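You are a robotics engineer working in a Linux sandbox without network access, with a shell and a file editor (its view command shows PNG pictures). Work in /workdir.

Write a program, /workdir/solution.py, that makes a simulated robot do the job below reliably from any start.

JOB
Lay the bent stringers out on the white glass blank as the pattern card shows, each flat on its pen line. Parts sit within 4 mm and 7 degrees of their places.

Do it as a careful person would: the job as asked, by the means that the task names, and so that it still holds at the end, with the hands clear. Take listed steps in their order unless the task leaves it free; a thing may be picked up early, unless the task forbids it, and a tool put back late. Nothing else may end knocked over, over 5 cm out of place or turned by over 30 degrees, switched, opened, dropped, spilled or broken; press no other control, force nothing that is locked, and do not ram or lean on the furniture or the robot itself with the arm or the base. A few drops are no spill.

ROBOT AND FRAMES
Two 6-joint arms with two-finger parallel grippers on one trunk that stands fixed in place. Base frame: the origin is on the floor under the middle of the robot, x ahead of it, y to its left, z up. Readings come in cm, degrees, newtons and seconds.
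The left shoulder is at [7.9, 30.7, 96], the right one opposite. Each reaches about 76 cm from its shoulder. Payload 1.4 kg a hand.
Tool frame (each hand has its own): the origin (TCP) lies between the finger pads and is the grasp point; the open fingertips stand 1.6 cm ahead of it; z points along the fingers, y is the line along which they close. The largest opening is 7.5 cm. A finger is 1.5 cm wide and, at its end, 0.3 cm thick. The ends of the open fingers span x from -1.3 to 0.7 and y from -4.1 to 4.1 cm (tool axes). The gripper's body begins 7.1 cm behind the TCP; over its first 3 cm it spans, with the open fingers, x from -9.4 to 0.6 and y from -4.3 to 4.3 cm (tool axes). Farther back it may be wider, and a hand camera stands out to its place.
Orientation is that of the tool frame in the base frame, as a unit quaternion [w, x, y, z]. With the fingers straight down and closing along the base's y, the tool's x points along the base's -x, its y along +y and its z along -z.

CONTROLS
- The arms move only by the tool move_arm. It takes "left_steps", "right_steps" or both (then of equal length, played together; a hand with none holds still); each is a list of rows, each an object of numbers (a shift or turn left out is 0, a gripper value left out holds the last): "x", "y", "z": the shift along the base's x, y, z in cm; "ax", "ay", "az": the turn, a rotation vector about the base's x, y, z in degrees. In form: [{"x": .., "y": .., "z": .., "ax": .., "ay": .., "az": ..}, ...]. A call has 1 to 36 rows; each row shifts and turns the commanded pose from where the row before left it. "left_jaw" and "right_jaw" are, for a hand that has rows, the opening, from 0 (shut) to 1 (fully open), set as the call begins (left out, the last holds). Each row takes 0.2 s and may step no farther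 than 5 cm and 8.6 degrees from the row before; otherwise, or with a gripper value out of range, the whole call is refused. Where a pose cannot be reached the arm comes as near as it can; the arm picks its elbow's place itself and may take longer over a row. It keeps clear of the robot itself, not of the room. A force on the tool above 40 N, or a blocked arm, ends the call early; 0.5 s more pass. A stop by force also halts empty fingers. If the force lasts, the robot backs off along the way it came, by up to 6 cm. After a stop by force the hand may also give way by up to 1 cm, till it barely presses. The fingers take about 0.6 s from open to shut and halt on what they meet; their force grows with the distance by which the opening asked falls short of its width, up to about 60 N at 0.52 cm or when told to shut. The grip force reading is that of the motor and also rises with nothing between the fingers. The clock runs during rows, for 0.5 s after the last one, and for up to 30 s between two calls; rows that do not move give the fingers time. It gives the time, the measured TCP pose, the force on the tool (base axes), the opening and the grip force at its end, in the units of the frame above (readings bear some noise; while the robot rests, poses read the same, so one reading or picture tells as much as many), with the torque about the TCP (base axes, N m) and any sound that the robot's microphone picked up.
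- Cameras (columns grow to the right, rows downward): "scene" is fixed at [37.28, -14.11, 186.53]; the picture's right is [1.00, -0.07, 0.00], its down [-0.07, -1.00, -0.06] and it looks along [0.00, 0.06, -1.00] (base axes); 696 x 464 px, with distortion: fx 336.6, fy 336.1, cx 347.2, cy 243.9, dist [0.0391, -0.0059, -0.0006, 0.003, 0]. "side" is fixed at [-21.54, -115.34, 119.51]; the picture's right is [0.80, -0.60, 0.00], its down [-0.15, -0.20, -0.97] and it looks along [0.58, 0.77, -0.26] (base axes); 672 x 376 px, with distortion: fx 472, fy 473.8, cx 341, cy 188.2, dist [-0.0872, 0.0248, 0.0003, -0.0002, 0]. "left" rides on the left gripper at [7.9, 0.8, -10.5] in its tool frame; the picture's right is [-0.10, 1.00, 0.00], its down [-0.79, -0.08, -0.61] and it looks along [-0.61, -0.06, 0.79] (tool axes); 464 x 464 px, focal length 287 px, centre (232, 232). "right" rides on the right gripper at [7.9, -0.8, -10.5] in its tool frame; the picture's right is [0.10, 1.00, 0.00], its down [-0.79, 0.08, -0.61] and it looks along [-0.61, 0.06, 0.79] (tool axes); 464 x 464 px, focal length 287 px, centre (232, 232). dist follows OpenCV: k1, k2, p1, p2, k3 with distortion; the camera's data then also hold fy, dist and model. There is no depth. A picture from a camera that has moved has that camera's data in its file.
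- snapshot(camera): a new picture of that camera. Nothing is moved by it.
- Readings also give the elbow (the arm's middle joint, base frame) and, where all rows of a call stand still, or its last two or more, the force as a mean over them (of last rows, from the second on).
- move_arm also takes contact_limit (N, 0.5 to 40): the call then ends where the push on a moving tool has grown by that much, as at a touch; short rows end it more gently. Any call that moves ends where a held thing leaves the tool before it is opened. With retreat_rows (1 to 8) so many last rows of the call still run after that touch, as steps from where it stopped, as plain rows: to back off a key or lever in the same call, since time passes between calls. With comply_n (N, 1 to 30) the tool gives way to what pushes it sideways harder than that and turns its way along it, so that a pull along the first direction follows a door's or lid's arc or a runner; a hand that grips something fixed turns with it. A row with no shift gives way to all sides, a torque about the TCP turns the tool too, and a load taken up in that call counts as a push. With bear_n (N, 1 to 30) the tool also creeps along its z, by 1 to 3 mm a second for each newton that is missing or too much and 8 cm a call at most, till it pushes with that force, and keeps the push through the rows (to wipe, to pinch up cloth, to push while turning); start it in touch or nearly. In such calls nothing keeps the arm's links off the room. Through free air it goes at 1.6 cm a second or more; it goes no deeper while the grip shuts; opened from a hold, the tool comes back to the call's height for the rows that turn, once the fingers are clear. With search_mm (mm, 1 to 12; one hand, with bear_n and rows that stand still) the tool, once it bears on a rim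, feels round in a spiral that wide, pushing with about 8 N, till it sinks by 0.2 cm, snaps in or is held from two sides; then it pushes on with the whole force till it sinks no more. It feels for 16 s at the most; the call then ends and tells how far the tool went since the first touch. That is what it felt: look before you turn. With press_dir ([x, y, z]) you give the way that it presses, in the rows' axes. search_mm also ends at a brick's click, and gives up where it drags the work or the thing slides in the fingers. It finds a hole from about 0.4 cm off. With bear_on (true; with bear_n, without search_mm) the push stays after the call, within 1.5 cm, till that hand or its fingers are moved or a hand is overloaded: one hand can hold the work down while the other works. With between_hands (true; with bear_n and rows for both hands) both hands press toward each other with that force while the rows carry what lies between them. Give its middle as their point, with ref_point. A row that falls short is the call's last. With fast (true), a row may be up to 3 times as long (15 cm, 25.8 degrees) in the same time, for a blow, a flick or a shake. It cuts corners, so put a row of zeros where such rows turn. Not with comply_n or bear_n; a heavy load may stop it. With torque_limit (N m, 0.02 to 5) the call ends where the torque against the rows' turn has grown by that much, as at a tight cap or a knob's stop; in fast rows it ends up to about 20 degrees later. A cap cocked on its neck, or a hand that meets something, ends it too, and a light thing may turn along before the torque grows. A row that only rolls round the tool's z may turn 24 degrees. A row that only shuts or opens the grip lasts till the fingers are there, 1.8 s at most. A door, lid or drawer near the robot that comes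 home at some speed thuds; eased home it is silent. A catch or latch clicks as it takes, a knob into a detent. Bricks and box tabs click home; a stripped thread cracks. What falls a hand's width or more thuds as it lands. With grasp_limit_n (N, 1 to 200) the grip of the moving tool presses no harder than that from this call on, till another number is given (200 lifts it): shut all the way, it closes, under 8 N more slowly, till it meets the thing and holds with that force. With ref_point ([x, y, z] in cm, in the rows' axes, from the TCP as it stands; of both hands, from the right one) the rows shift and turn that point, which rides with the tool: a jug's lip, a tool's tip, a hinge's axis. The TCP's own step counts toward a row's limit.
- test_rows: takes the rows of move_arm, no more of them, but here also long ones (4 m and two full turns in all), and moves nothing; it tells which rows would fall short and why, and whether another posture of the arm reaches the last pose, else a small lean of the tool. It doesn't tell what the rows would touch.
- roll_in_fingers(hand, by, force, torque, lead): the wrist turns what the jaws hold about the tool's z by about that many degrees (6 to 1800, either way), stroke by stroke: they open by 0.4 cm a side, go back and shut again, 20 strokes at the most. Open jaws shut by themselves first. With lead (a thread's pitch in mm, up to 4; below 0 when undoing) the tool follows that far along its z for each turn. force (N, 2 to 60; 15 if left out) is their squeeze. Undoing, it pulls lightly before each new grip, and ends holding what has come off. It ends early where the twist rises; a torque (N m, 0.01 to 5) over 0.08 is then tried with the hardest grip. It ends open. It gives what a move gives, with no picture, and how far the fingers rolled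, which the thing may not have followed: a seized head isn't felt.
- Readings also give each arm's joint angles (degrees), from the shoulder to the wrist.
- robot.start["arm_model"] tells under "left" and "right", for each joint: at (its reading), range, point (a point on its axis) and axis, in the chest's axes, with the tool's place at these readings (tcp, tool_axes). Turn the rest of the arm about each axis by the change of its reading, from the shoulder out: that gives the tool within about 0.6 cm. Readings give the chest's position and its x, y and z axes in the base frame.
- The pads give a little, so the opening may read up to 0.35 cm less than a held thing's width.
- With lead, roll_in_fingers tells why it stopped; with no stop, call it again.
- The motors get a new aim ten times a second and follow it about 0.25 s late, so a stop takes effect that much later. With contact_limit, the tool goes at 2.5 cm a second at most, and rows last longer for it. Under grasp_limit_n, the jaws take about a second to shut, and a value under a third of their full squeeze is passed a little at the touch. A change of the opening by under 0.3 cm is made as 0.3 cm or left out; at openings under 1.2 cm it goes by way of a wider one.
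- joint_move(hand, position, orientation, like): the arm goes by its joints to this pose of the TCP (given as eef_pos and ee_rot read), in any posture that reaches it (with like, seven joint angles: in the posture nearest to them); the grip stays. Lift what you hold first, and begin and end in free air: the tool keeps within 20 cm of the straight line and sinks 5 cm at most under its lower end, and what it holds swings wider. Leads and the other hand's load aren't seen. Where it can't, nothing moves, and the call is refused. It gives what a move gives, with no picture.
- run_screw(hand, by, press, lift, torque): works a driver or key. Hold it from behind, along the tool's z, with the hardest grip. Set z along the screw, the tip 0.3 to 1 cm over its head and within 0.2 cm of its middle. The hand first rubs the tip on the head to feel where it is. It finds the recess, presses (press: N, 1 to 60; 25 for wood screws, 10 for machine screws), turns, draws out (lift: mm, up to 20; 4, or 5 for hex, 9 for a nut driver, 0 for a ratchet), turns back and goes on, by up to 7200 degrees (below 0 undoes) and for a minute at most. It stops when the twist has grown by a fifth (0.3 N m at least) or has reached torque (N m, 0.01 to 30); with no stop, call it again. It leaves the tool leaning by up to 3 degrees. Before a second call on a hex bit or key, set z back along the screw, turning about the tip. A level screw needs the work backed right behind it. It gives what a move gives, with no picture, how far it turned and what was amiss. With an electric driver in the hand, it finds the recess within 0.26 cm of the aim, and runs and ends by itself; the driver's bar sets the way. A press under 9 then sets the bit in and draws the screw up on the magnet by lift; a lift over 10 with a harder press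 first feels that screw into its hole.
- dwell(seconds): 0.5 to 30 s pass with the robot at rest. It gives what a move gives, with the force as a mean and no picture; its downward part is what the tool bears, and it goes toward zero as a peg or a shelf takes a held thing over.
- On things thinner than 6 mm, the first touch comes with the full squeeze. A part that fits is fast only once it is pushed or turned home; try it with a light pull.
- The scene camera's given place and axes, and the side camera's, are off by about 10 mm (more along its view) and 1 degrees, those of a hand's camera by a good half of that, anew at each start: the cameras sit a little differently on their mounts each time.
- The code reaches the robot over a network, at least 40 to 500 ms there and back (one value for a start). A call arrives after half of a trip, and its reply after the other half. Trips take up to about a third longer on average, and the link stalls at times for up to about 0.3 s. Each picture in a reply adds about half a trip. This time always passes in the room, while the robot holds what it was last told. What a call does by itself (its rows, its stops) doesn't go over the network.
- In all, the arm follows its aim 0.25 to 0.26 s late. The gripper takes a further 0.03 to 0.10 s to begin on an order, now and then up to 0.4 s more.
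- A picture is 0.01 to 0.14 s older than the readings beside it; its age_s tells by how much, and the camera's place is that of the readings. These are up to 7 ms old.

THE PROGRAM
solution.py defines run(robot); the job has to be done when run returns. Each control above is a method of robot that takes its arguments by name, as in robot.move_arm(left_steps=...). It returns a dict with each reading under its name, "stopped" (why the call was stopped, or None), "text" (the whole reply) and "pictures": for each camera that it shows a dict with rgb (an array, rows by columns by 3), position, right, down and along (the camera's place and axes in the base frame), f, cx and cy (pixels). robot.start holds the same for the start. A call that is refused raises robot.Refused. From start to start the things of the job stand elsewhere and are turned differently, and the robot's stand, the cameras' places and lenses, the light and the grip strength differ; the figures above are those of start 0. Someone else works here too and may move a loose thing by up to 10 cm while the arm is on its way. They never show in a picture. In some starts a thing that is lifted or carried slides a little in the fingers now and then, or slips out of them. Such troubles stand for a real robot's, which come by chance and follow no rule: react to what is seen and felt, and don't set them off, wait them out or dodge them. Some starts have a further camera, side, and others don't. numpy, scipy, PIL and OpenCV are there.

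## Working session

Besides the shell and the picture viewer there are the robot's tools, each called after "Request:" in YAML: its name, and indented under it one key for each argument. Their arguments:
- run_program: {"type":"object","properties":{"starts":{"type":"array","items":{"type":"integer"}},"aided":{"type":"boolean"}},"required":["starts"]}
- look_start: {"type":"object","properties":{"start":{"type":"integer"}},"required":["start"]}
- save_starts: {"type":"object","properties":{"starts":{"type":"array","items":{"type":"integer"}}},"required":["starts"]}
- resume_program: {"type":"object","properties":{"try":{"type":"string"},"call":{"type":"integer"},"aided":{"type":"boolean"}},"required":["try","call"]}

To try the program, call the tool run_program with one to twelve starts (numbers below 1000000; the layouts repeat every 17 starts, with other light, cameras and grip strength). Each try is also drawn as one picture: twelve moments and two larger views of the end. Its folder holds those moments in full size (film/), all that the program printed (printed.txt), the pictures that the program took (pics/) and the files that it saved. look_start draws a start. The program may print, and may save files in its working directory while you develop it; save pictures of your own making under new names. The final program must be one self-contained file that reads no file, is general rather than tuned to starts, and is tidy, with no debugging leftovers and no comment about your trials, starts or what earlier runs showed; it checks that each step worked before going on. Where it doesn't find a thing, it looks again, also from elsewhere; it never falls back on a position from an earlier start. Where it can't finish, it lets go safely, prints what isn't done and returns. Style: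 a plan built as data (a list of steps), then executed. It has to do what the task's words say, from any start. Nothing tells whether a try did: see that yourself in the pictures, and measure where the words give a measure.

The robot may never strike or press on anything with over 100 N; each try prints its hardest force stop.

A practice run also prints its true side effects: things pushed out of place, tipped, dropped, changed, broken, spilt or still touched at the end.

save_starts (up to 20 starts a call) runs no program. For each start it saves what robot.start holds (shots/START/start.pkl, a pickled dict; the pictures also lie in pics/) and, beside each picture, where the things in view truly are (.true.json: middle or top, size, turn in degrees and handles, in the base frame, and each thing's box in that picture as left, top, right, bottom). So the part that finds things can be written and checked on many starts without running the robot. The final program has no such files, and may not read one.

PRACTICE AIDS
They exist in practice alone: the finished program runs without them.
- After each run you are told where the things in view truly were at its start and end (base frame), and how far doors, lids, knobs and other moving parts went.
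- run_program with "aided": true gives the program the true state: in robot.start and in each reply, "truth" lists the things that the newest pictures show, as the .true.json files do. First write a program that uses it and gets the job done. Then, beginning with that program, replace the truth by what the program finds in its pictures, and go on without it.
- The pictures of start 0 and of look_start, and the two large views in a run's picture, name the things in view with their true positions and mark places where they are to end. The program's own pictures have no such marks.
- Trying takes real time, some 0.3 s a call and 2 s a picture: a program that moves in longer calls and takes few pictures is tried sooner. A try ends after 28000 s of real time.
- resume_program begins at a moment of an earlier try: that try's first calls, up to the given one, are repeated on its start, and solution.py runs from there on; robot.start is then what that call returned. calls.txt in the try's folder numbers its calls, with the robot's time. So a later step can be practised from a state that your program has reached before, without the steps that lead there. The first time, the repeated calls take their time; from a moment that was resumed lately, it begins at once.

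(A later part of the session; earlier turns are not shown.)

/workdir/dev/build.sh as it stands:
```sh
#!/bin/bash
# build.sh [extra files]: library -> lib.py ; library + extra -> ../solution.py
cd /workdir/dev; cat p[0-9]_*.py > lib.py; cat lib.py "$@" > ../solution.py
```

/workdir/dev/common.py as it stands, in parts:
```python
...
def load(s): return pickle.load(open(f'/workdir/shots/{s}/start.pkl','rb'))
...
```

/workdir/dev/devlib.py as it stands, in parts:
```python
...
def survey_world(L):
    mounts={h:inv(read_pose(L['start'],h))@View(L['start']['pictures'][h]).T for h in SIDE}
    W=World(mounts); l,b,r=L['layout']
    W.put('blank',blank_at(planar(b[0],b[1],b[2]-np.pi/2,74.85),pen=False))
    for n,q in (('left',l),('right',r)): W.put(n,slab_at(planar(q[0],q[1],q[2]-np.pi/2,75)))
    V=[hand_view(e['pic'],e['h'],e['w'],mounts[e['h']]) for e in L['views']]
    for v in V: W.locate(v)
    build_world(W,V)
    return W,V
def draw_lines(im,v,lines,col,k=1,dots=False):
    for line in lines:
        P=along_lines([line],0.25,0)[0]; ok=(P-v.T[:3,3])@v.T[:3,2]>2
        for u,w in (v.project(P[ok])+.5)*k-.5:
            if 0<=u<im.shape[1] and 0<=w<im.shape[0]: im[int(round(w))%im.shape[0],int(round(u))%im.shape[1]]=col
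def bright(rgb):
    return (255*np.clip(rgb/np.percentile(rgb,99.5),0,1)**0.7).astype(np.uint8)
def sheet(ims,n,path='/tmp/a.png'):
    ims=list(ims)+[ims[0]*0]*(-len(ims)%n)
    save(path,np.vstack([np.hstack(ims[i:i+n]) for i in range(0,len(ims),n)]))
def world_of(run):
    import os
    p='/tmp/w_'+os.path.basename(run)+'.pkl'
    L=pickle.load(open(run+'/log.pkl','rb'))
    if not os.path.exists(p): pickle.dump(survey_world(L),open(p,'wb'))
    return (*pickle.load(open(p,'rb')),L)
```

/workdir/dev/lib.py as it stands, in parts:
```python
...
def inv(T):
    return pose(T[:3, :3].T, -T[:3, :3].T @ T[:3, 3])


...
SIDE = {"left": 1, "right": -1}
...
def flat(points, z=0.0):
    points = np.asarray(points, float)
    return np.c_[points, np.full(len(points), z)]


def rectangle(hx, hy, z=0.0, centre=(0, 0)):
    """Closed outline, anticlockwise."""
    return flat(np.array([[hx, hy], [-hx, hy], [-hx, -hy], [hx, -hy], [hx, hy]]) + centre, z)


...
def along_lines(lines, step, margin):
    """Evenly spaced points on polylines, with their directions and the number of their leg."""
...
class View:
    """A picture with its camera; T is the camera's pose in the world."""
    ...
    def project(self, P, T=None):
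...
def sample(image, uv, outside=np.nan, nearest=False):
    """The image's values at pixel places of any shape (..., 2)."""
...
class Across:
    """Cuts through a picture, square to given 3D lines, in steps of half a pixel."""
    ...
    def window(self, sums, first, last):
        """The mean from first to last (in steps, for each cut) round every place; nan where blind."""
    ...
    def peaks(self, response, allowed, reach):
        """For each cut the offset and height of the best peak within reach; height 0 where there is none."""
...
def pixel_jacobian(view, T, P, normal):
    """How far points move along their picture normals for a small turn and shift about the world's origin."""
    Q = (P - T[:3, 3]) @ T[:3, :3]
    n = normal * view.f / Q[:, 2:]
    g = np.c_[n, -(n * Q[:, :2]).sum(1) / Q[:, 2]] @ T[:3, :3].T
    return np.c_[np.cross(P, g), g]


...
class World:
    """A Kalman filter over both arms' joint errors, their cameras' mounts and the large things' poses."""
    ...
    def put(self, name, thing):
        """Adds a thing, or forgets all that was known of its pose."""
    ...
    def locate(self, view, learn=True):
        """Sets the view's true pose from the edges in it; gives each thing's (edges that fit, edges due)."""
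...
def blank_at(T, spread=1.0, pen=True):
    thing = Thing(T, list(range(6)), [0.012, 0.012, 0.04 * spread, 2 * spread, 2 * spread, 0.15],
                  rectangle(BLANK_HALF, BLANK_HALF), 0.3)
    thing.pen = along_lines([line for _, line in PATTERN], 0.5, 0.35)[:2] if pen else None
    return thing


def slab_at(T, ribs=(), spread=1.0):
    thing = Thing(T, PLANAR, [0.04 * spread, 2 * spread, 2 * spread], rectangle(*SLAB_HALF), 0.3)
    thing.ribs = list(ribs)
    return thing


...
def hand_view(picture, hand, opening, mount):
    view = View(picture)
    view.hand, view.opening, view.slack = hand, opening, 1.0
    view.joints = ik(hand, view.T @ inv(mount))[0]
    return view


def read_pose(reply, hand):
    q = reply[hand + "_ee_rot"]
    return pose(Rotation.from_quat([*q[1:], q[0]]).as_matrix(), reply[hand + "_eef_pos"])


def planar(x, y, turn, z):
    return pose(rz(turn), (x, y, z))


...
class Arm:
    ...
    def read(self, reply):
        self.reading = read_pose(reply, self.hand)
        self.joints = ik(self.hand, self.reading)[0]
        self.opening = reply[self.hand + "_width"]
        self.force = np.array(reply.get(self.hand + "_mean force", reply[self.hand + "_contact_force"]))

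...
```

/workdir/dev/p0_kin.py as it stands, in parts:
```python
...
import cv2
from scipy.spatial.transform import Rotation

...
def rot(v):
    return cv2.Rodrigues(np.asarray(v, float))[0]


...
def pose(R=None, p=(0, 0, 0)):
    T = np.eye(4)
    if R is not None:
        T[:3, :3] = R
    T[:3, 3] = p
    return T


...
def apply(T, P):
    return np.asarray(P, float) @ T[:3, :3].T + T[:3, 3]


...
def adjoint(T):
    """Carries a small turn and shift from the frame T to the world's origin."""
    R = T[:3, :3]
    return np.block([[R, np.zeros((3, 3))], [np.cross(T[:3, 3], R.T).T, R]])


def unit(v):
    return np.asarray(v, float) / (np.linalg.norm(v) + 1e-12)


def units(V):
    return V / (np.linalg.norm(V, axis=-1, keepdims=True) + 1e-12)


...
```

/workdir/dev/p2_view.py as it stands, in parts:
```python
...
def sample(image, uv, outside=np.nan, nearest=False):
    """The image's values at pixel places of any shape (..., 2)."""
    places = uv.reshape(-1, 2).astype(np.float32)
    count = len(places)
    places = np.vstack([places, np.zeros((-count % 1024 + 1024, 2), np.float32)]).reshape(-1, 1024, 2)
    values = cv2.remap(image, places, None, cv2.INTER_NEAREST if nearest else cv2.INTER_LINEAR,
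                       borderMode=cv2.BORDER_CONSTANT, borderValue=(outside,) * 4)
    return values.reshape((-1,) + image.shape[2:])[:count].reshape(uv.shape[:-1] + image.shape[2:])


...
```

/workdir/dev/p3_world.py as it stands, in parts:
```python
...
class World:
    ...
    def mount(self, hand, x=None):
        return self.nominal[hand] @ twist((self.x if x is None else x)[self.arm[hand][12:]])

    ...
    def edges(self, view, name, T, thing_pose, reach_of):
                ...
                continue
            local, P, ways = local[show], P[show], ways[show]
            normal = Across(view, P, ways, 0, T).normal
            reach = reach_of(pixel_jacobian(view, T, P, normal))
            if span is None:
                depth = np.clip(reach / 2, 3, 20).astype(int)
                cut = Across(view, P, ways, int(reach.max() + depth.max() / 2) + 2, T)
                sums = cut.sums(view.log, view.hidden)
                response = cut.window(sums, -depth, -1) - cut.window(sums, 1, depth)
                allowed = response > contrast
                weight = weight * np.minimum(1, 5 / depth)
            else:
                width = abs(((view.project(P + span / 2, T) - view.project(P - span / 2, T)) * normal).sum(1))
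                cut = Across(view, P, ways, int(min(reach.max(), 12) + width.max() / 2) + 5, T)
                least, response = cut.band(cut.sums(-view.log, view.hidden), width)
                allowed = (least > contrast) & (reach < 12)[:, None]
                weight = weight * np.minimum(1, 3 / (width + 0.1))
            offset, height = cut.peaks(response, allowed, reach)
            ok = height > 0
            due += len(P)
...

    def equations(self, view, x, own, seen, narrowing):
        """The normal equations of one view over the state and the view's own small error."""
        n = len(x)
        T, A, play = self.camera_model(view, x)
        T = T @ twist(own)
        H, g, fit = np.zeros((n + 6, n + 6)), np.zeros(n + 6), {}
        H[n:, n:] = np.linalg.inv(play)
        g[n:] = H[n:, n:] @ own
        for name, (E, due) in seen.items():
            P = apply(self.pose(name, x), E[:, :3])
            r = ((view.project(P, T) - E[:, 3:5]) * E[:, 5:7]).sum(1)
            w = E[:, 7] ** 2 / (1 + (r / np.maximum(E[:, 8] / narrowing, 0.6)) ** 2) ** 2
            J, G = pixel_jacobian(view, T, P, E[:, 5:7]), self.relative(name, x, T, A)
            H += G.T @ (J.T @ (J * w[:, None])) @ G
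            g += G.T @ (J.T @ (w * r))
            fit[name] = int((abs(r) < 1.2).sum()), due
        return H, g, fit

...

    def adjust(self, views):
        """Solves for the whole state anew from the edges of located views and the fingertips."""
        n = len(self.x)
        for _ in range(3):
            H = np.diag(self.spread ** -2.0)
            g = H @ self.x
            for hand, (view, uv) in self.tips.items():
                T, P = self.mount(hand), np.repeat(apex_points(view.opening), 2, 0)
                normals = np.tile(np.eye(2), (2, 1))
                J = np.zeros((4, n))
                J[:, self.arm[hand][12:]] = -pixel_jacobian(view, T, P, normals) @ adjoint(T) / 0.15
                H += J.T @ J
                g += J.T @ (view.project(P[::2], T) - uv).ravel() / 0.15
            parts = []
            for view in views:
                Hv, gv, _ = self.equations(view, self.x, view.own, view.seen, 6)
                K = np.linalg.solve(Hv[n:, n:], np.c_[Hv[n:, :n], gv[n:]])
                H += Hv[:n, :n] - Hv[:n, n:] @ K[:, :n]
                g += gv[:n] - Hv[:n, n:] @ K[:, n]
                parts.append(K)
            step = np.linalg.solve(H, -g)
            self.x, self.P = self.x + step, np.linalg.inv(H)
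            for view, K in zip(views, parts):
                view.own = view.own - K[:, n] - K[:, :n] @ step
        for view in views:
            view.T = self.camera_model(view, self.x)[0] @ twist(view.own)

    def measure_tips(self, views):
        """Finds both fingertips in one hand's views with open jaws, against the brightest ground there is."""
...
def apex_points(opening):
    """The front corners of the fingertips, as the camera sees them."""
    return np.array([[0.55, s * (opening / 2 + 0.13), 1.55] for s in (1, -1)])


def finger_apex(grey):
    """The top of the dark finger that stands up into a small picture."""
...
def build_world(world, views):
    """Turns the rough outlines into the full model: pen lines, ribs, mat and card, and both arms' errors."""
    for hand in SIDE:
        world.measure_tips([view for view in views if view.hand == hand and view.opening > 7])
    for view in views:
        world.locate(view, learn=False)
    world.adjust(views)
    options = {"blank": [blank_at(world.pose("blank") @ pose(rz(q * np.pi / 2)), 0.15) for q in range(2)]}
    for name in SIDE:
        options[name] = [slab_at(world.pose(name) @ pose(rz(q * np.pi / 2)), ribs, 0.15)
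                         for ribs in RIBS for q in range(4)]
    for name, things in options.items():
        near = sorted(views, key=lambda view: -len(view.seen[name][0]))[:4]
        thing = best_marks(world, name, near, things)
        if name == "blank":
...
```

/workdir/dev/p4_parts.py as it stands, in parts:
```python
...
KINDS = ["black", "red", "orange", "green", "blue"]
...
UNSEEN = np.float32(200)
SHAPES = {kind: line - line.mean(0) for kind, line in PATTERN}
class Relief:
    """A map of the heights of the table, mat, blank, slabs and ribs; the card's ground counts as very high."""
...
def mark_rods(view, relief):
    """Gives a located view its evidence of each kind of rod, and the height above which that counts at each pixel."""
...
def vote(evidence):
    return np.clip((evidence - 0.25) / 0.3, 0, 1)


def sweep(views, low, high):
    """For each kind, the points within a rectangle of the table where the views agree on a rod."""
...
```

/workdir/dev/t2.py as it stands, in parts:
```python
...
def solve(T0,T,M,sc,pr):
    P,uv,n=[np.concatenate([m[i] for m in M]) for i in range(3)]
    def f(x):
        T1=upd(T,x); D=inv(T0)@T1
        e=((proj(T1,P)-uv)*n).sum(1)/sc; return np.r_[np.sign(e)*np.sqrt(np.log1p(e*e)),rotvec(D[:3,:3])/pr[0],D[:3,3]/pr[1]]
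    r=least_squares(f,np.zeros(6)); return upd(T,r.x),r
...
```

```bash
cd /workdir/dev; cat >> p4_parts.py <<'EOF'


def segments(points):
    """The straight runs in a cloud of points, each as its two ends."""
    random, found = np.random.default_rng(0), []
    while len(points) >= 5 and len(found) < 60:
        pairs = cKDTree(points).query_pairs(2.2, output_type="ndarray")
        pairs = pairs[np.linalg.norm(points[pairs[:, 0], :2] - points[pairs[:, 1], :2], axis=1) > 0.6]
        if len(pairs) == 0:
            break
        a, b = points[random.permutation(pairs)[:300].T]
        ways, D = units(b - a), points - (a + b)[:, None] / 2
        t = np.einsum("kni,ki->kn", D, ways)
        off = (D - t[..., None] * ways[:, None]) * (1, 1, 0.6)
        near = ((off * off).sum(2) < 0.03) & (abs(t) < 3.5)
        best = (near.sum(1) * (abs(ways[:, 2]) < 0.8)).argmax()
        run, t = np.flatnonzero(near[best]), t[best]
        run = run[np.argsort(t[run])]
        run = max(np.split(run, np.flatnonzero(np.diff(t[run]) > 1.6) + 1), key=len)
        if near[best].sum() < 5:
            break
        middle = points[run].mean(0)
        way = np.linalg.svd(points[run] - middle, full_matrices=False)[2][0]
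        t = (points - middle) @ way
        ends = middle + np.outer([t[run].min(), t[run].max()], way)
        if len(run) >= 4 and np.linalg.norm(ends[1] - ends[0]) > 0.7:
            found.append(ends)
        rest = line_distance(flat(points[:, :2]), flat(ends[:, :2])) > 0.2
        rest[run] = False
        points = points[rest]
    return found


def line_distance(P, line):
    """The distance of points from a polyline."""
    a, d = line[:-1], np.diff(line, axis=0)
    D = np.asarray(P)[..., None, :] - a
    t = np.clip((D * d).sum(-1) / ((d * d).sum(-1) + 1e-9), 0, 1)
    return np.linalg.norm(D - t[..., None] * d, axis=-1).min(-1)


def rigid_fit(P, Q):
    """The pose that best carries the points P to Q."""
    u, _, v = np.linalg.svd((Q - Q.mean(0)).T @ (P - P.mean(0)))
    R = u @ np.diag([1, 1, np.linalg.det(u @ v)]) @ v
    return pose(R, Q.mean(0) - R @ P.mean(0))


class Part:
    """A stringer, or a straight piece of one whose rest does not show."""

    def __init__(self, kind, T, shape=None):
        self.kind, self.T, self.whole = kind, T, shape is None
        self.shape = SHAPES[kind] if shape is None else shape
        self.samples, self.ways, self.legs = along_lines([self.shape], 0.25, 0.35 if self.whole else 0.15)

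    def line(self):
        return apply(self.T, self.shape)

    def seen_in(self, view, P):
        uv = view.project(P)
        return (sample(view.ground[KINDS.index(self.kind)], uv, UNSEEN, True) < P[:, 2] + 0.12) \
            & ((P - view.T[:3, 3]) @ view.T[:3, 2] > 3)

    def fit(self, views, reaches=(0.35, 0.2, 0.12), spread=(0.1, 0.1, 0.1, 0.3, 0.3, 0.3)):
        """Moves the part onto its lines in the views; the spread tells how far it may turn and shift (world axes)."""
        x, first = np.zeros(6), self.T
        for reach in reaches:
            H = np.diag(np.array(spread, float) ** -2)
            g = H @ x
            P, ways = apply(self.T, self.samples), self.ways @ self.T[:3, :3].T
            for view in views:
                show = self.seen_in(view, P)
                if show.sum() < 3:
                    continue
                scale = view.f[0] / np.linalg.norm(P[show] - view.T[:3, 3], axis=1)
                pixels = np.maximum(reach * scale, 1.5)
                cut = Across(view, P[show], ways[show], int(pixels.max()) + 2, spread=1)
                response = sample(view.rods[KINDS.index(self.kind)], cut.places, 0).mean(2)
                offset, height = cut.peaks(response, response > 0.3, pixels)
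                J = pixel_jacobian(view, view.T, P[show], cut.normal) @ adjoint(pose(None, self.T[:3, 3]))
                w = vote(height) / (1 + (2 * offset / pixels) ** 2) / (0.4 + 0.002 * scale ** 2 * show.sum() ** 0.5)
                H += J.T @ (J * w[:, None])
                g -= J.T @ (w * offset)
            x -= np.linalg.solve(H, g)
            self.T = pose(rot(x[:3]) @ first[:3, :3], first[:3, 3] + x[3:])
        return self

    def votes(self, views, taken=None):
        """For each sample point the sum of the views' votes, and the number of views that see it."""
        P = apply(self.T, self.samples)
        total, count = np.zeros(len(P)), np.zeros(len(P))
        for i, view in enumerate(views):
            show = self.seen_in(view, P)
            if show.any():
                uv = view.project(P)
                if taken is not None:
                    show &= sample(taken[i], uv, 1, True) == 0
                around = uv[:, None] + [(0, 0), (0.8, 0), (-0.8, 0), (0, 0.8), (0, -0.8)]
                total += show * vote(sample(view.rods[KINDS.index(self.kind)], around, 0).max(1))
                count += show
        return total, count

    def support(self, views, taken=None):
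        """The length (cm) on each leg that the views bear out, and the whole length that they speak against."""
        total, count = self.votes(views, taken)
        agreed, weight = total / np.maximum(count, 1), np.minimum(count / 2, 1)
        return (0.25 * np.bincount(self.legs, weight * np.clip(agreed / 0.4 - 0.75, 0, 1)),
                0.25 * (weight * np.clip(1.5 - agreed / 0.4, 0, 1)).sum())


def corner_guesses(kind, pieces):
    """Parts that would have a bend where two straight pieces meet."""
    shape = SHAPES[kind]
    for a, b in itertools.permutations(pieces, 2):
        da, db = a[1] - a[0], b[1] - b[0]
        if abs(np.cross(unit(da), unit(db))[2]) < 0.5:
            continue
        s, t = np.linalg.solve(np.c_[da[:2], -db[:2]], (b[0] - a[0])[:2])
        corners = a[0] + s * da, b[0] + t * db
        if abs(corners[0][2] - corners[1][2]) > 1.3:
            continue
        ways = [unit(piece.mean(0) - c) for piece, c in zip((a, b), corners)]
        spans = [(piece - c) @ way for piece, c, way in zip((a, b), corners, ways)]
        for k in range(1, len(shape) - 1):
            legs = shape[[k - 1, k + 1]] - shape[k]
            lengths = np.linalg.norm(legs, axis=1)
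            if abs(ways[0] @ ways[1] - unit(legs[0]) @ unit(legs[1])) < 0.4 \
                    and all(span.min() > -1.2 and span.max() < length + 1.5 for span, length in zip(spans, lengths)):
                P = [shape[k] + unit(leg) * d for leg, span in zip(legs, spans) for d in span]
                yield Part(kind, rigid_fit(np.array(P), np.vstack([a, b])))


def find_parts(views, low, high):
    """The stringers, and the loose straight pieces, that the views show within a rectangle of the table."""
    pieces = {kind: segments(points) for kind, points in zip(KINDS, sweep(views, low, high))}
    guesses = []
    for kind in KINDS:
        for guess in corner_guesses(kind, pieces[kind]):
            if not any(g.kind == kind and line_distance(guess.line(), g.line()).max() < 0.3
                       and line_distance(g.line(), guess.line()).max() < 0.3 for g in guesses):
                guesses.append(guess.fit(views))
    taken = [np.zeros(view.log.shape, np.uint8) for view in views]

    def merit(part):
        legs, against = part.support(views, taken)
        if part.whole:
            return legs.sum() - against - 1.0 if np.sort(legs)[-2] > 0.45 and against < 0.45 * legs.sum() else 0
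        return legs.sum() - 2 * against - 0.5

    def choose(options):
        chosen = []
        while options:
            merits = [merit(part) for part in options]
            best = options[int(np.argmax(merits))]
            if max(merits) > 0:
                best.merit = max(merits)
                chosen.append(best)
                for view, mask in zip(views, taken):
                    P = along_lines([best.line()], 0.3, 0)[0]
                    if ((P - view.T[:3, 3]) @ view.T[:3, 2]).min() > 3:
                        cv2.polylines(mask, [np.round(view.project(P)).astype(np.int32)], False, 1, 4)
            options = [part for part, m in zip(options, merits) if m > 0 and part is not best]
        return chosen

    parts = choose(guesses)
    stubs = [Part(kind, pose(None, ends.mean(0)), ends - ends.mean(0)) for kind in KINDS for ends in pieces[kind]]
    return parts, choose([stub.fit(views) for stub in stubs if merit(stub) > -1])
EOF
sed -i 's/^from scipy.spatial.transform import Rotation/from scipy.spatial import cKDTree\nfrom scipy.spatial.transform import Rotation/' p0_kin.py
./build.sh probe4.py; cat >> devlib.py <<'EOF'
NAMES={'long corner stringer':'black','short corner stringer':'red','hook stringer':'orange','square loop stringer':'green','zigzag stringer':'blue'}
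def runs_all(): return sorted(glob.glob('../runs/00[89]_start*')+glob.glob('../runs/010_start*'),key=lambda r:int(r.split('start')[1]))
def truths(L):
    th={}
    for T in L['truth']:
        for t in (T if isinstance(T,list) else T['things']): th[(t['name'],tuple(t['centre']))]=t
    return list(th.values())
def bbox_centre(p):
    P=p.line(); return (P.max(0)+P.min(0))/2
EOF
cat > t17.py <<'EOF'
from devlib import *
from multiprocessing import Pool
def job(run):
    cv2.setNumThreads(1)
    W,V,L=world_of(run); R=Relief(W)
    for v in V: mark_rods(v,R)
    m=W.middle(); t=time.time(); parts,stubs=find_parts(V,m-(19,52),m+(25,52)); t=time.time()-t
    pickle.dump((parts,stubs),open('/tmp/p_'+run.split('/')[-1]+'.pkl','wb'))
    T=truths(L); b=[x for x in T if 'blank' in x['name']][0]; off=W.pose('blank')[:3,3]-b['centre']-(0,0,.3)
    T=[x for x in T if x['name'] in NAMES]; s=f"{run[8:]} t={t:.0f} off={off} things={list(W.things)[3:]} tips={len(W.tips)} n={len(parts)}/{len(T)}"
    used=set(); dz=[]
    for x in T:
        c=[(np.linalg.norm((bbox_centre(p)-x['centre']-off)[:2]),i) for i,p in enumerate(parts) if p.kind==NAMES[x['name']] and i not in used]
        if c and min(c)[0]<1.8: used.add(min(c)[1]); dz.append(bbox_centre(parts[min(c)[1]])[2]-x['centre'][2])
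        else: s+=f"\n   MISS {NAMES[x['name']]} {x['centre']} tilt {x['tilt']}"
    s+=f"\n   dz {np.min(dz):.2f}..{np.max(dz):.2f} min merit {min(p.merit for i,p in enumerate(parts) if i in used):.1f}"
    for i,p in enumerate(parts):
        if i not in used: s+=f"\n   EXTRA {p.kind} {bbox_centre(p)} {p.merit:.1f}"
    s+='\n   stubs '+' '.join(f"{p.kind}{bbox_centre(p).round(0)}{p.merit:.1f}" for p in stubs[:6])+f' ({len(stubs)})'
    return s
if __name__=='__main__':
    R=[r for r in runs_all() if len(sys.argv)<2 or r.split('start')[1] in sys.argv[1:]]
    with Pool(2) as p:
        for s in p.imap(job,R): print(s,flush=True)
EOF
export OMP_NUM_THREADS=1 OPENBLAS_NUM_THREADS=1; time python t17.py
```

```text
multiprocessing.pool.RemoteTraceback: 
"""
Traceback (most recent call last):
  File "/workdir/dev/t17.py", line 7, in job
    m=W.middle(); t=time.time(); parts,stubs=find_parts(V,m-(19,52),m+(25,52)); t=time.time()-t
                                             ~~~~~~~~~~^^^^^^^^^^^^^^^^^^^^^^^
  File "/workdir/dev/lib.py", line 985, in find_parts
    guesses.append(guess.fit(views))
                   ~~~~~~~~~^^^^^^^
  File "/workdir/dev/lib.py", line 916, in fit
    show = self.seen_in(view, P)
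  File "/workdir/dev/lib.py", line 905, in seen_in
    return (sample(view.ground[KINDS.index(self.kind)], uv, UNSEEN, True) < P[:, 2] + 0.12) \
            ~~~~~~^^^^^^^^^^^^^^^^^^^^^^^^^^^^^^^^^^^^^^^^^^^^^^^^^^^^^^^
  File "/workdir/dev/lib.py", line 226, in sample
    values = cv2.remap(image, places, None, cv2.INTER_NEAREST if nearest else cv2.INTER_LINEAR,
cv2.error: OpenCV(4.12.0) :-1: error: (-5:Bad argument) in function 'remap'
> Overload resolution failed:
>  - Scalar value for argument 'borderValue' is not numeric
>  - Scalar value for argument 'borderValue' is not numeric

"""

The above exception was the direct cause of the following exception:

Traceback (most recent call last):
  File "/workdir/dev/t17.py", line 24, in <module>
    for s in p.imap(job,R): print(s,flush=True)
             ~~~~~~^^^^^^^
cv2.error: OpenCV(4.12.0) :-1: error: (-5:Bad argument) in function 'remap'
> Overload resolution failed:
>  - Scalar value for argument 'borderValue' is not numeric
>  - Scalar value for argument 'borderValue' is not numeric


real	0m18.211s
user	0m34.972s
sys	0m0.618s
```

```bash
cd /workdir/dev; sed -i 's/borderValue=(outside,) \* 4/borderValue=(float(outside),) * 4/' p2_view.py; ./build.sh probe4.py; export OMP_NUM_THREADS=1 OPENBLAS_NUM_THREADS=1; time python t17.py 2>&1 | tail -120
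```

```text
009_start0 t=6 off=[-0.08 -0.9   0.06] things=['mat', 'card'] tips=2 n=10/14
   MISS black [40.3, 14.1, 75.8] tilt 0
   MISS red [50.1, -46.2, 75.1] tilt 4
   MISS red [52.3, -46.4, 75.6] tilt 14
   MISS blue [49.4, -50.0, 75.8] tilt 0
   MISS blue [53.9, -51.4, 75.8] tilt 0
   dz -0.08..0.11 min merit 4.6
   EXTRA black [42.49 13.38 75.84] 11.4
   stubs red[ 49. -45.  75.]2.2 black[31. 27. 76.]1.8 black[ 29. -63.  76.]1.2 blue[ 48. -50.  76.]0.8 black[ 29. -38.  77.]0.5 red[ 49. -47.  76.]0.5 (7)
multiprocessing.pool.RemoteTraceback: 
"""
Traceback (most recent call last):
  File "/workdir/dev/t17.py", line 16, in job
    s+=f"\n   dz {np.min(dz):.2f}..{np.max(dz):.2f} min merit {min(p.merit for i,p in enumerate(parts) if i in used):.1f}"
                  ~~~~~~^^^^
ValueError: zero-size array to reduction operation minimum which has no identity
"""

The above exception was the direct cause of the following exception:

Traceback (most recent call last):
  File "/workdir/dev/t17.py", line 24, in <module>
    for s in p.imap(job,R): print(s,flush=True)
             ~~~~~~^^^^^^^
ValueError: zero-size array to reduction operation minimum which has no identity
real	0m9.811s
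user	0m18.349s
sys	0m0.588s
```

```bash
cd /workdir/dev; sed -i 's|P=p.line(); return (P.max(0)+P.min(0))/2|return apply(p.T,(p.shape.max(0)+p.shape.min(0))/2)|' devlib.py; cat > t18.py <<'EOF'
from devlib import *
from multiprocessing import Pool
def job(run):
    cv2.setNumThreads(1); t=time.time()
    W,V,L=world_of(run); T=truths(L); s=f"{run[8:]} {time.time()-t:.0f}s tips={len(W.tips)} "
    for n,key in (('blank','blank'),('left','slab'),('right','slab'),('card','card')):
        if n not in W.things: s+=f' NO {n}'; continue
        P=W.pose(n); c=[x for x in T if key in x['name']]
        if not c: continue
        x=min(c,key=lambda x:np.linalg.norm(P[:3,3]-x['centre'])); d=P[:3,3]-x['centre']
        if np.linalg.norm(d[:2])<15: s+=f" {n} {d[:2]} {(np.degrees(math.atan2(P[1,0],P[0,0]))-x['yaw']+45)%90-45:.1f}"
        if n=='blank': s+=f" z{d[2]-.3:.2f} tilt{np.degrees(P[:2,2])}"
    res=[]
    for v in V:
        r=np.concatenate([((v.project(apply(W.pose(n),E[:,:3]))-E[:,3:5])*E[:,5:7]).sum(1) for n,(E,d) in v.seen.items()]); due=sum(d for E,d in v.seen.values())
        if due>60: res.append((abs(r)<1.2).sum()/due)
    return s+f" mat {'mat' in W.things} fit {np.min(res):.2f} {np.median(res):.2f}"
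if __name__=='__main__':
    R=[r for r in runs_all() if len(sys.argv)<2 or r.split('start')[1] in sys.argv[1:]]
    with Pool(2) as p:
        for s in p.imap(job,R): print(s,flush=True)
EOF
export OMP_NUM_THREADS=1 OPENBLAS_NUM_THREADS=1; time python t18.py 2>&1 | tail -120
```

```text
009_start0 0s tips=2  blank [-0.08 -0.9 ] -1.2 z0.06 tilt[ 0.35 -0.05] left [ 0.51 -0.88] -1.6 right [-0.66 -0.83] -1.4 card [-7.23 -1.42] -1.6 mat True fit 0.66 0.91
009_start1 0s tips=2  blank [4.3  0.84] 0.8 z-0.03 tilt[0.86 0.13] left [-0.53  0.36] -0.0 right [0.73 0.55] 0.4 card [-6.75  0.57] 2.9 mat True fit 0.16 0.36
009_start2 10s tips=2  blank [1.09 0.3 ] 0.8 z0.12 tilt[ 0.94 -0.11] left [0.79 0.27] 0.7 right [1.42 0.3 ] 0.8 card [-5.9   0.27] 1.0 mat True fit 0.51 0.94
009_start3 9s tips=2  blank [-0.94 -0.6 ] -1.0 z0.06 tilt[ 0.42 -0.02] left [-0.5  -0.56] -1.1 right [-1.46 -0.59] -0.8 card [-8.33 -0.96] -0.6 mat True fit 0.60 0.85
009_start4 9s tips=1  blank [-1.51  0.15] 0.0 z0.08 tilt[ 0.77 -0.01] left [-1.4   0.13] 0.2 right [-1.82  0.2 ] -0.3 card [-8.79 -0.  ] 0.0 mat True fit 0.66 0.87
009_start5 9s tips=2  blank [-1.04 -0.37] -0.2 z0.05 tilt[0.33 0.02] left [-0.96 -0.37] -0.6 right [-1.37 -0.28] -0.5 card [-8.21 -0.54] 0.3 mat True fit 0.29 0.78
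009_start6 10s tips=2  blank [-0.76  0.65] 1.2 z0.07 tilt[ 0.4  -0.06] left [-1.39  0.6 ] 0.7 right [-0.28  0.64] 0.9 card [-7.86  0.98] 1.2 mat True fit 0.04 0.93
009_start7 9s tips=2  blank [0.61 0.19] 0.4 z0.06 tilt[0.38 0.03] left [0.35 0.17] 0.3 right [0.83 0.21] 0.9 card [-6.48  0.22] 0.8 mat True fit 0.62 0.90
008_start8 0s tips=2  blank [-0.56 -0.07] 0.6 z0.04 tilt[-0.53 -0.25] left [-0.75 -0.08] 0.3 right [-0.41 -0.02] 0.1 card [-7.87  0.13] 0.2 mat True fit 0.72 0.91
010_start9 11s tips=2  blank [4.63 0.57] 0.3 z0.11 tilt[ 0.27 -0.64] left [-0.73  0.45] 0.0 right [0.06 0.61] 1.0 card [-7.61  0.84] 0.0 mat True fit 0.11 0.44
010_start10 9s tips=2  blank [0.34 0.23] 0.0 z0.01 tilt[-0.43 -0.45] left [0.15 0.23] 1.0 right [0.61 0.32] 0.9 card [-6.82  0.39] 0.9 mat True fit 0.66 0.86
010_start11 10s tips=2  blank [-0.59  0.19] 0.6 z0.09 tilt[ 0.4  -0.06] left [-0.77  0.17] -0.1 right [-0.47  0.25] 0.5 card [-7.57  0.32] 0.1 mat True fit 0.80 0.93
010_start12 10s tips=1  blank [-0.42  0.75] 1.4 z0.01 tilt[0.5  0.02] left [-1.48  0.67] 1.3 right [0.17 0.66] 1.6 card [-7.59  1.1 ] 1.1 mat True fit 0.60 0.91
008_start13 0s tips=2  blank [ 0.54 -0.04] -0.0 z0.07 tilt[ 0.19 -0.01] left [ 0.6  -0.03] -0.5 right [0.58 0.  ] -0.1 card [-6.52  0.17] -0.5 mat True fit 0.73 0.94
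010_start14 10s tips=2  blank [ 0.61 -0.78] -0.5 z0.06 tilt[ 0.38 -0.02] left [ 1.05 -0.77] -0.5 right [ 0.03 -0.69] -0.5 card [-6.47 -1.13] -1.5 mat True fit 0.53 0.88
010_start15 9s tips=2  blank [-0.28  0.19] 1.0 z0.08 tilt[ 0.49 -0.05] left [-0.61  0.23] 1.1 right [0.06 0.31] 1.0 card [-7.49  0.74] 0.5 mat True fit 0.72 0.92
010_start16 10s tips=2  blank [3.53 0.85] 1.3 z0.05 tilt[0.4  0.03] left [-1.12  1.06] 1.9 right [0.7  1.11] 1.9 card [-7.21  1.63] 1.4 mat True fit 0.41 0.58
real	1m7.684s
user	2m3.908s
sys	0m1.491s
```

```bash
cd /workdir/dev; cat > t19.py <<'EOF'
from devlib import *
ims=[]
for run in runs_all():
    L=pickle.load(open(run+'/log.pkl','rb')); T=truths(L)
    d=[]
    for q,key in zip(L['layout'],('slab','blank','slab')):
        x=min([x for x in T if key in x['name']],key=lambda x:math.dist(x['centre'][:2],q[:2])); d.append(np.array(q[:2])-x['centre'][:2])
    print(run[8:],*d)
    if run.split('start')[1] in ('1','9','16'):
        v=View(L['scene']); im=cv2.resize(v.rgb,None,fx=3,fy=3,interpolation=cv2.INTER_CUBIC)
        draw_lines(im,v,[apply(planar(*q,74.9),rectangle(11.1,11.1)) for q in L['layout']],(255,0,0),3)
        u,w=(v.project(np.array([*L['layout'][1][:2],75]))*3).astype(int); ims.append(im[w-420:w+420,u-230:u+230])
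sheet(ims,3)
EOF
python t19.py
```

```text
009_start0 [ 0.6  -0.29] [ 0.43 -0.3 ] [ 0.05 -0.5 ]
009_start1 [ 1.98 -2.14] [ 2.33 -2.03] [ 2.7  -1.87]
009_start2 [ 0.53 -1.66] [ 0.08 -1.28] [-0.46 -0.48]
009_start3 [-1.15  0.05] [-0.83  0.17] [-0.96  0.16]
009_start4 [-0.7  -1.34] [-0.65 -1.52] [-0.75 -1.42]
009_start5 [1.14 2.27] [0.83 1.17] [0.26 0.24]
009_start6 [ 0.15 -0.18] [ 0.17 -0.17] [ 0.27 -0.08]
009_start7 [-1.65  2.25] [-1.5   2.17] [-1.57  2.2 ]
008_start8 [0.5  1.33] [0.91 1.47] [1.07 1.42]
010_start9 [ 0.6  -0.06] [ 0.77 -0.  ] [ 0.72 -0.02]
010_start10 [-0.94 -0.45] [-1.66 -0.8 ] [-1.96 -1.06]
010_start11 [-0.2   1.52] [-0.27  1.45] [-0.56  1.79]
010_start12 [-3.23 -0.76] [-3.39 -0.67] [-3.3  -0.73]
008_start13 [1.26 3.33] [1.5  3.17] [1.6  3.79]
010_start14 [ 1.27 -0.7 ] [ 1.07 -0.87] [ 0.93 -1.07]
010_start15 [-3.03 -0.01] [-0.27  0.27] [-1.26 -0.46]
010_start16 [3.75 0.65] [3.75 0.37] [3.6  0.38]
```

View /tmp/a.png

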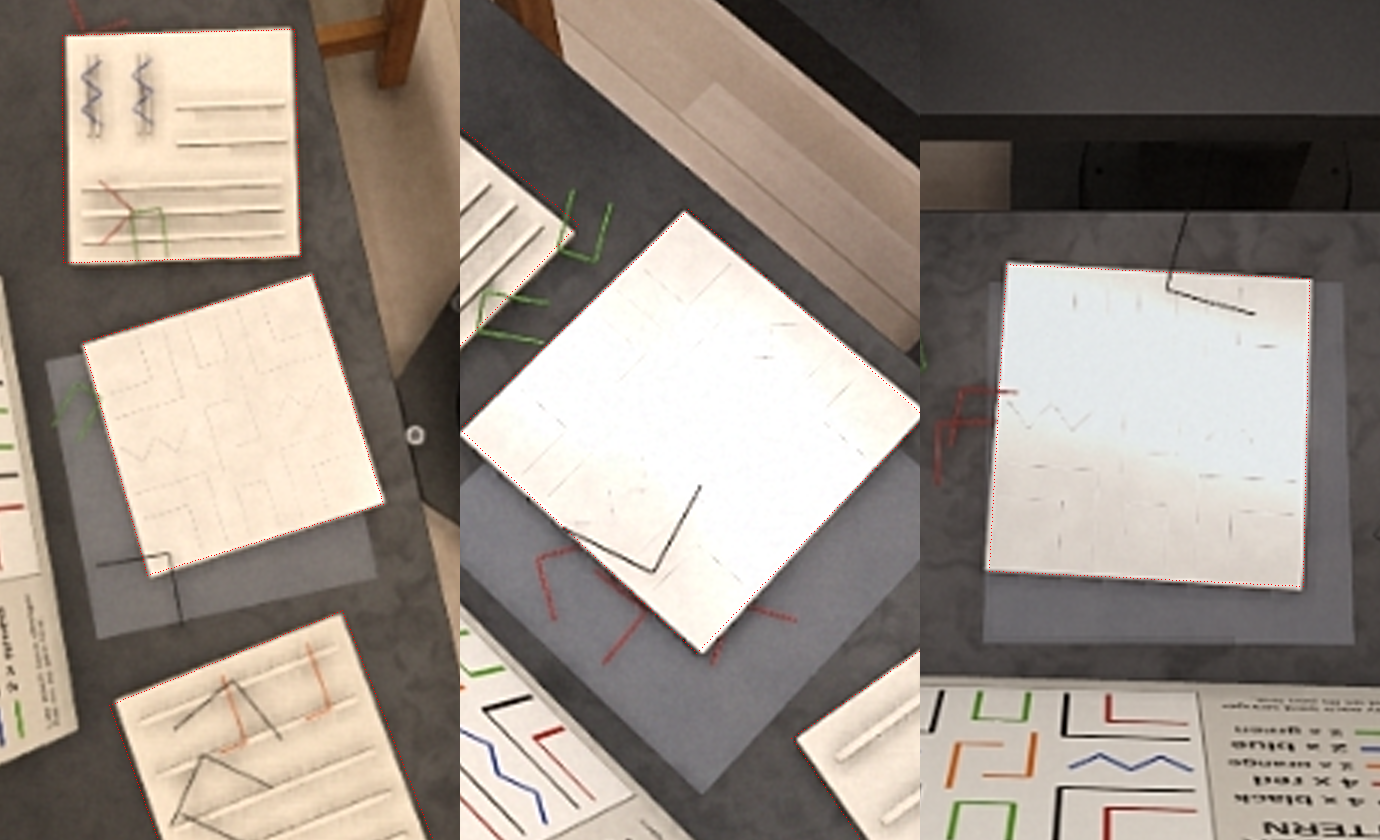

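```bash
cd /workdir/dev; cat > t20.py <<'EOF'
from devlib import *
ims=[]
for run in ('009_start1','010_start9','010_start16'):
    L=pickle.load(open('../runs/'+run+'/log.pkl','rb'))
    mounts={h:inv(read_pose(L['start'],h))@View(L['start']['pictures'][h]).T for h in SIDE}
    W=World(mounts); l,b,r=L['layout']
    W.put('blank',blank_at(planar(b[0],b[1],b[2]-np.pi/2,74.85),pen=False))
    for n,q in (('left',l),('right',r)): W.put(n,slab_at(planar(q[0],q[1],q[2]-np.pi/2,75)))
    V=[hand_view(e['pic'],e['h'],e['w'],mounts[e['h']]) for e in L['views']]
    for v in V[:3]:
        im=bright(v.rgb); draw_lines(im,v,[apply(W.pose(n),t.rim) for n,t in W.things.items()],(0,0,255))
        print(W.locate(v),W.pose('blank')[:3,3]); draw_lines(im,v,[apply(W.pose(n),t.rim) for n,t in W.things.items()],(255,0,0)); ims.append(im[:400])
sheet(ims,3)
EOF
python t20.py
```

```text
{'blank': (55, 80), 'left': (1, 5), 'right': (31, 40)} [49.15 -1.99 74.86]
{'blank': (24, 60), 'left': (10, 12), 'right': (0, 0)} [49.19 -1.93 74.87]
{'blank': (21, 46), 'left': (22, 39), 'right': (7, 9)} [48.78 -1.75 74.85]
{'blank': (45, 74), 'left': (0, 0), 'right': (32, 38)} [ 42.1  -17.59  74.85]
{'blank': (20, 39), 'left': (26, 27), 'right': (0, 0)} [ 42.42 -17.58  74.85]
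{'blank': (19, 52), 'left': (30, 32), 'right': (0, 0)} [ 42.46 -17.34  74.88]
{'blank': (40, 56), 'left': (0, 6), 'right': (29, 32)} [39.72 -9.03 74.86]
{'blank': (24, 52), 'left': (21, 21), 'right': (0, 0)} [39.83 -8.82 74.86]
{'blank': (26, 59), 'left': (23, 30), 'right': (0, 0)} [39.82 -8.82 74.87]
```

View /tmp/a.png

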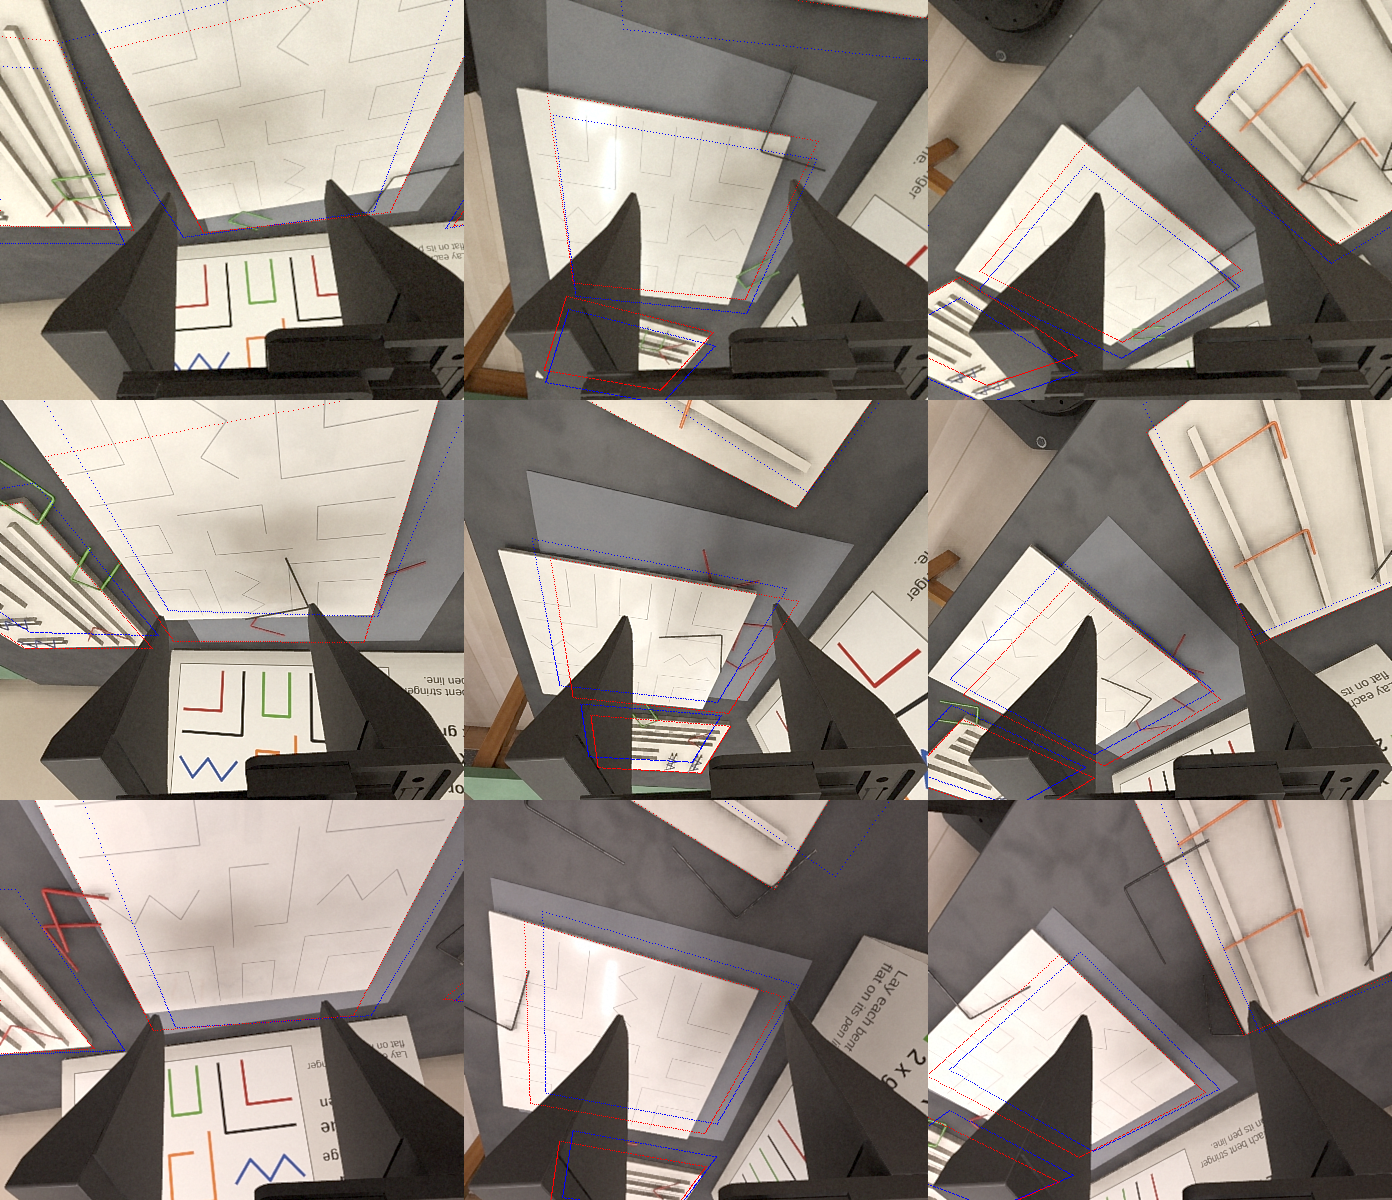

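```bash
cd /workdir/dev; python - <<'EOF'
s=open('p3_world.py').read()
s=s.replace('''                response = cut.window(sums, -depth, -1) - cut.window(sums, 1, depth)
                allowed = response > contrast
                weight = weight * np.minimum(1, 5 / depth)
''','''                response = cut.window(sums, -3, -1) - cut.window(sums, 1, 3)
                allowed = (response > contrast) & (cut.window(sums, -depth, -1) - cut.window(sums, 1, depth) > contrast)
                weight = weight * np.minimum(1, 5 / depth)
''')
s=s.replace("def equations(self, view, x, own, seen, narrowing):","def equations(self, view, x, own, seen, narrowing, scale=0.6):")
s=s.replace("np.maximum(E[:, 8] / narrowing, 0.6)","np.maximum(E[:, 8] / narrowing, scale)")
s=s.replace('''    def adjust(self, views):
        """Solves for the whole state anew from the edges of located views and the fingertips."""
        n = len(self.x)
        for _ in range(3):''','''    def adjust(self, views, scales=(0.6, 0.6, 0.6)):
        """Solves for the whole state anew from the views' edges and the fingertips, heeding misfits up to the scales."""
        n = len(self.x)
        for scale in scales:''')
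s=s.replace("self.equations(view, self.x, view.own, view.seen, 6)","self.equations(view, self.x, view.own, view.seen, 6, scale)")
s=s.replace('''    for hand in SIDE:
        world.measure_tips([view for view in views if view.hand == hand and view.opening > 7])
    for view in views:
        world.locate(view, learn=False)
''','''    for view in views:
        world.locate(view, learn=False)
        view.own = np.zeros(6)
    world.adjust(views, (60, 30, 15, 8, 4, 2, 1))
    for hand in SIDE:
        world.measure_tips([view for view in views if view.hand == hand and view.opening > 7])
    for view in views:
        world.locate(view, learn=False)
''')
open('p3_world.py','w').write(s)
s=open('devlib.py').read()
s=s.replace("    for v in V: W.locate(v)\n","")
open('devlib.py','w').write(s)
EOF
./build.sh probe4.py; rm /tmp/w_*.pkl; export OMP_NUM_THREADS=1 OPENBLAS_NUM_THREADS=1; time python t18.py 2>&1 | cut -c1-220
cat > t21.py <<'EOF'
from devlib import *
ims=[]
for run in runs_all():
    W,V,L=world_of(run)
    for h in SIDE:
        if h in W.tips: continue
        views=[v for v in V if v.hand==h]
        for u,v in views[0].project(apex_points(7.5),W.mount(h)).astype(int):
            crops = [view.rgb[v - 30:v + 30, u - 30:u + 30].astype(np.float32).mean(2) for view in views]
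            crops.sort(key=lambda crop: -np.percentile(crop[:35], 30)); m=np.median(crops[:3],0); print(run,h,u,v,finger_apex(m))
            ims+=[cv2.resize(c.astype(np.uint8),None,fx=4,fy=4,interpolation=0) for c in crops[:4]+[m]]
if ims: sheet(ims,5)
EOF
python t21.py
```

```text
009_start0 10s tips=2  blank [-0.09 -0.92] -1.2 z0.06 tilt[ 0.35 -0.05] left [ 0.51 -0.91] -1.6 right [-0.67 -0.85] -1.4 card [-7.22 -1.52] -1.6 mat True fit 0.67 0.88
009_start1 10s tips=2  blank [0.5 1.2] 2.0 z0.06 tilt[0.71 0.05] left [-0.45  1.24] 1.2 right [1.29 1.25] 1.7 card [-6.63  1.76] 2.4 mat True fit 0.38 0.91
009_start2 10s tips=2  blank [1.1  0.29] 0.8 z0.12 tilt[ 0.94 -0.11] left [0.8  0.26] 0.7 right [1.42 0.28] 0.8 card [-5.89  0.26] 1.0 mat True fit 0.54 0.93
009_start3 10s tips=2  blank [-0.94 -0.57] -0.9 z0.06 tilt[ 0.43 -0.02] left [-0.52 -0.53] -1.1 right [-1.43 -0.56] -0.8 card [-8.32 -0.91] -0.5 mat True fit 0.60 0.85
009_start4 11s tips=1  blank [-1.51  0.15] 0.1 z0.08 tilt[ 0.77 -0.01] left [-1.4   0.14] 0.2 right [-1.81  0.2 ] -0.3 card [-8.79  0.01] 0.1 mat True fit 0.65 0.87
009_start5 10s tips=2  blank [-1.11 -0.44] -0.4 z0.04 tilt[0.33 0.  ] left [-0.94 -0.43] -0.8 right [-2.88 -0.45] -0.7 card [-8.28 -0.61] 0.1 mat True fit 0.21 0.77
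009_start6 10s tips=2  blank [-0.77  0.64] 1.1 z0.07 tilt[ 0.42 -0.06] left [-1.39  0.58] 0.7 right [-0.3   0.62] 0.9 card [-7.87  0.96] 1.2 mat True fit 0.04 0.93
009_start7 10s tips=2  blank [0.62 0.15] 0.4 z0.06 tilt[0.37 0.03] left [0.38 0.13] 0.3 right [0.82 0.17] 0.8 card [-6.46  0.18] 0.7 mat True fit 0.62 0.91
008_start8 10s tips=2  blank [-0.56 -0.08] 0.6 z0.04 tilt[-0.53 -0.25] left [-0.74 -0.09] 0.3 right [-0.41 -0.02] 0.1 card [-7.88  0.04] 0.2 mat True fit 0.71 0.89
010_start9 10s tips=2  blank [0.87 1.41] 1.7 z0.15 tilt[ 0.31 -0.87] left [-0.27  1.43] 1.4 right [1.59 1.67] 1.2 card [-6.55  2.2 ] 1.4 mat True fit 0.69 0.90
010_start10 11s tips=2  blank [0.34 0.24] 0.0 z0.01 tilt[-0.42 -0.45] left [0.14 0.24] 1.0 right [0.62 0.34] 0.9 card [-6.84  0.5 ] 0.9 mat True fit 0.66 0.86
010_start11 11s tips=2  blank [-0.6   0.18] 0.6 z0.09 tilt[ 0.4  -0.06] left [-0.77  0.16] -0.1 right [-0.47  0.24] 0.5 card [-7.62  0.24] 0.2 mat True fit 0.79 0.93
010_start12 11s tips=1  blank [-0.41  0.78] 1.4 z0.01 tilt[0.5  0.02] left [-1.5   0.71] 1.3 right [0.2  0.69] 1.6 card [-7.57  1.14] 1.1 mat True fit 0.58 0.91
008_start13 10s tips=2  blank [ 0.54 -0.05] -0.0 z0.07 tilt[ 0.19 -0.01] left [ 0.6  -0.04] -0.5 right [ 0.57 -0.  ] -0.1 card [-6.52  0.19] -0.5 mat True fit 0.72 0.93
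010_start14 11s tips=2  blank [ 0.6  -0.84] -0.5 z0.06 tilt[ 0.36 -0.02] left [ 1.07 -0.82] -0.5 right [-0.02 -0.74] -0.6 card [-6.49 -1.19] -1.5 mat True fit 0.53 0.88
010_start15 10s tips=2  blank [-0.28  0.19] 0.9 z0.08 tilt[ 0.48 -0.05] left [-0.6   0.23] 1.1 right [0.05 0.31] 1.0 card [-7.48  0.46] 0.4 mat True fit 0.71 0.92
010_start16 10s tips=2  blank [-0.04  1.01] 1.4 z0.09 tilt[ 0.34 -0.  ] left [-1.11  1.09] 2.0 right [0.77 1.18] 2.0 card [-7.17  1.74] 1.5 mat True fit 0.72 0.93
../runs/009_start4 left 303 194 [36.45 36.37]
../runs/009_start4 left 146 208 [33.23 30.22]
../runs/010_start12 left 304 183 None
../runs/010_start12 left 143 197 [28.46 31.47]
real	1m32.051s
user	2m51.512s
sys	0m1.521s
```

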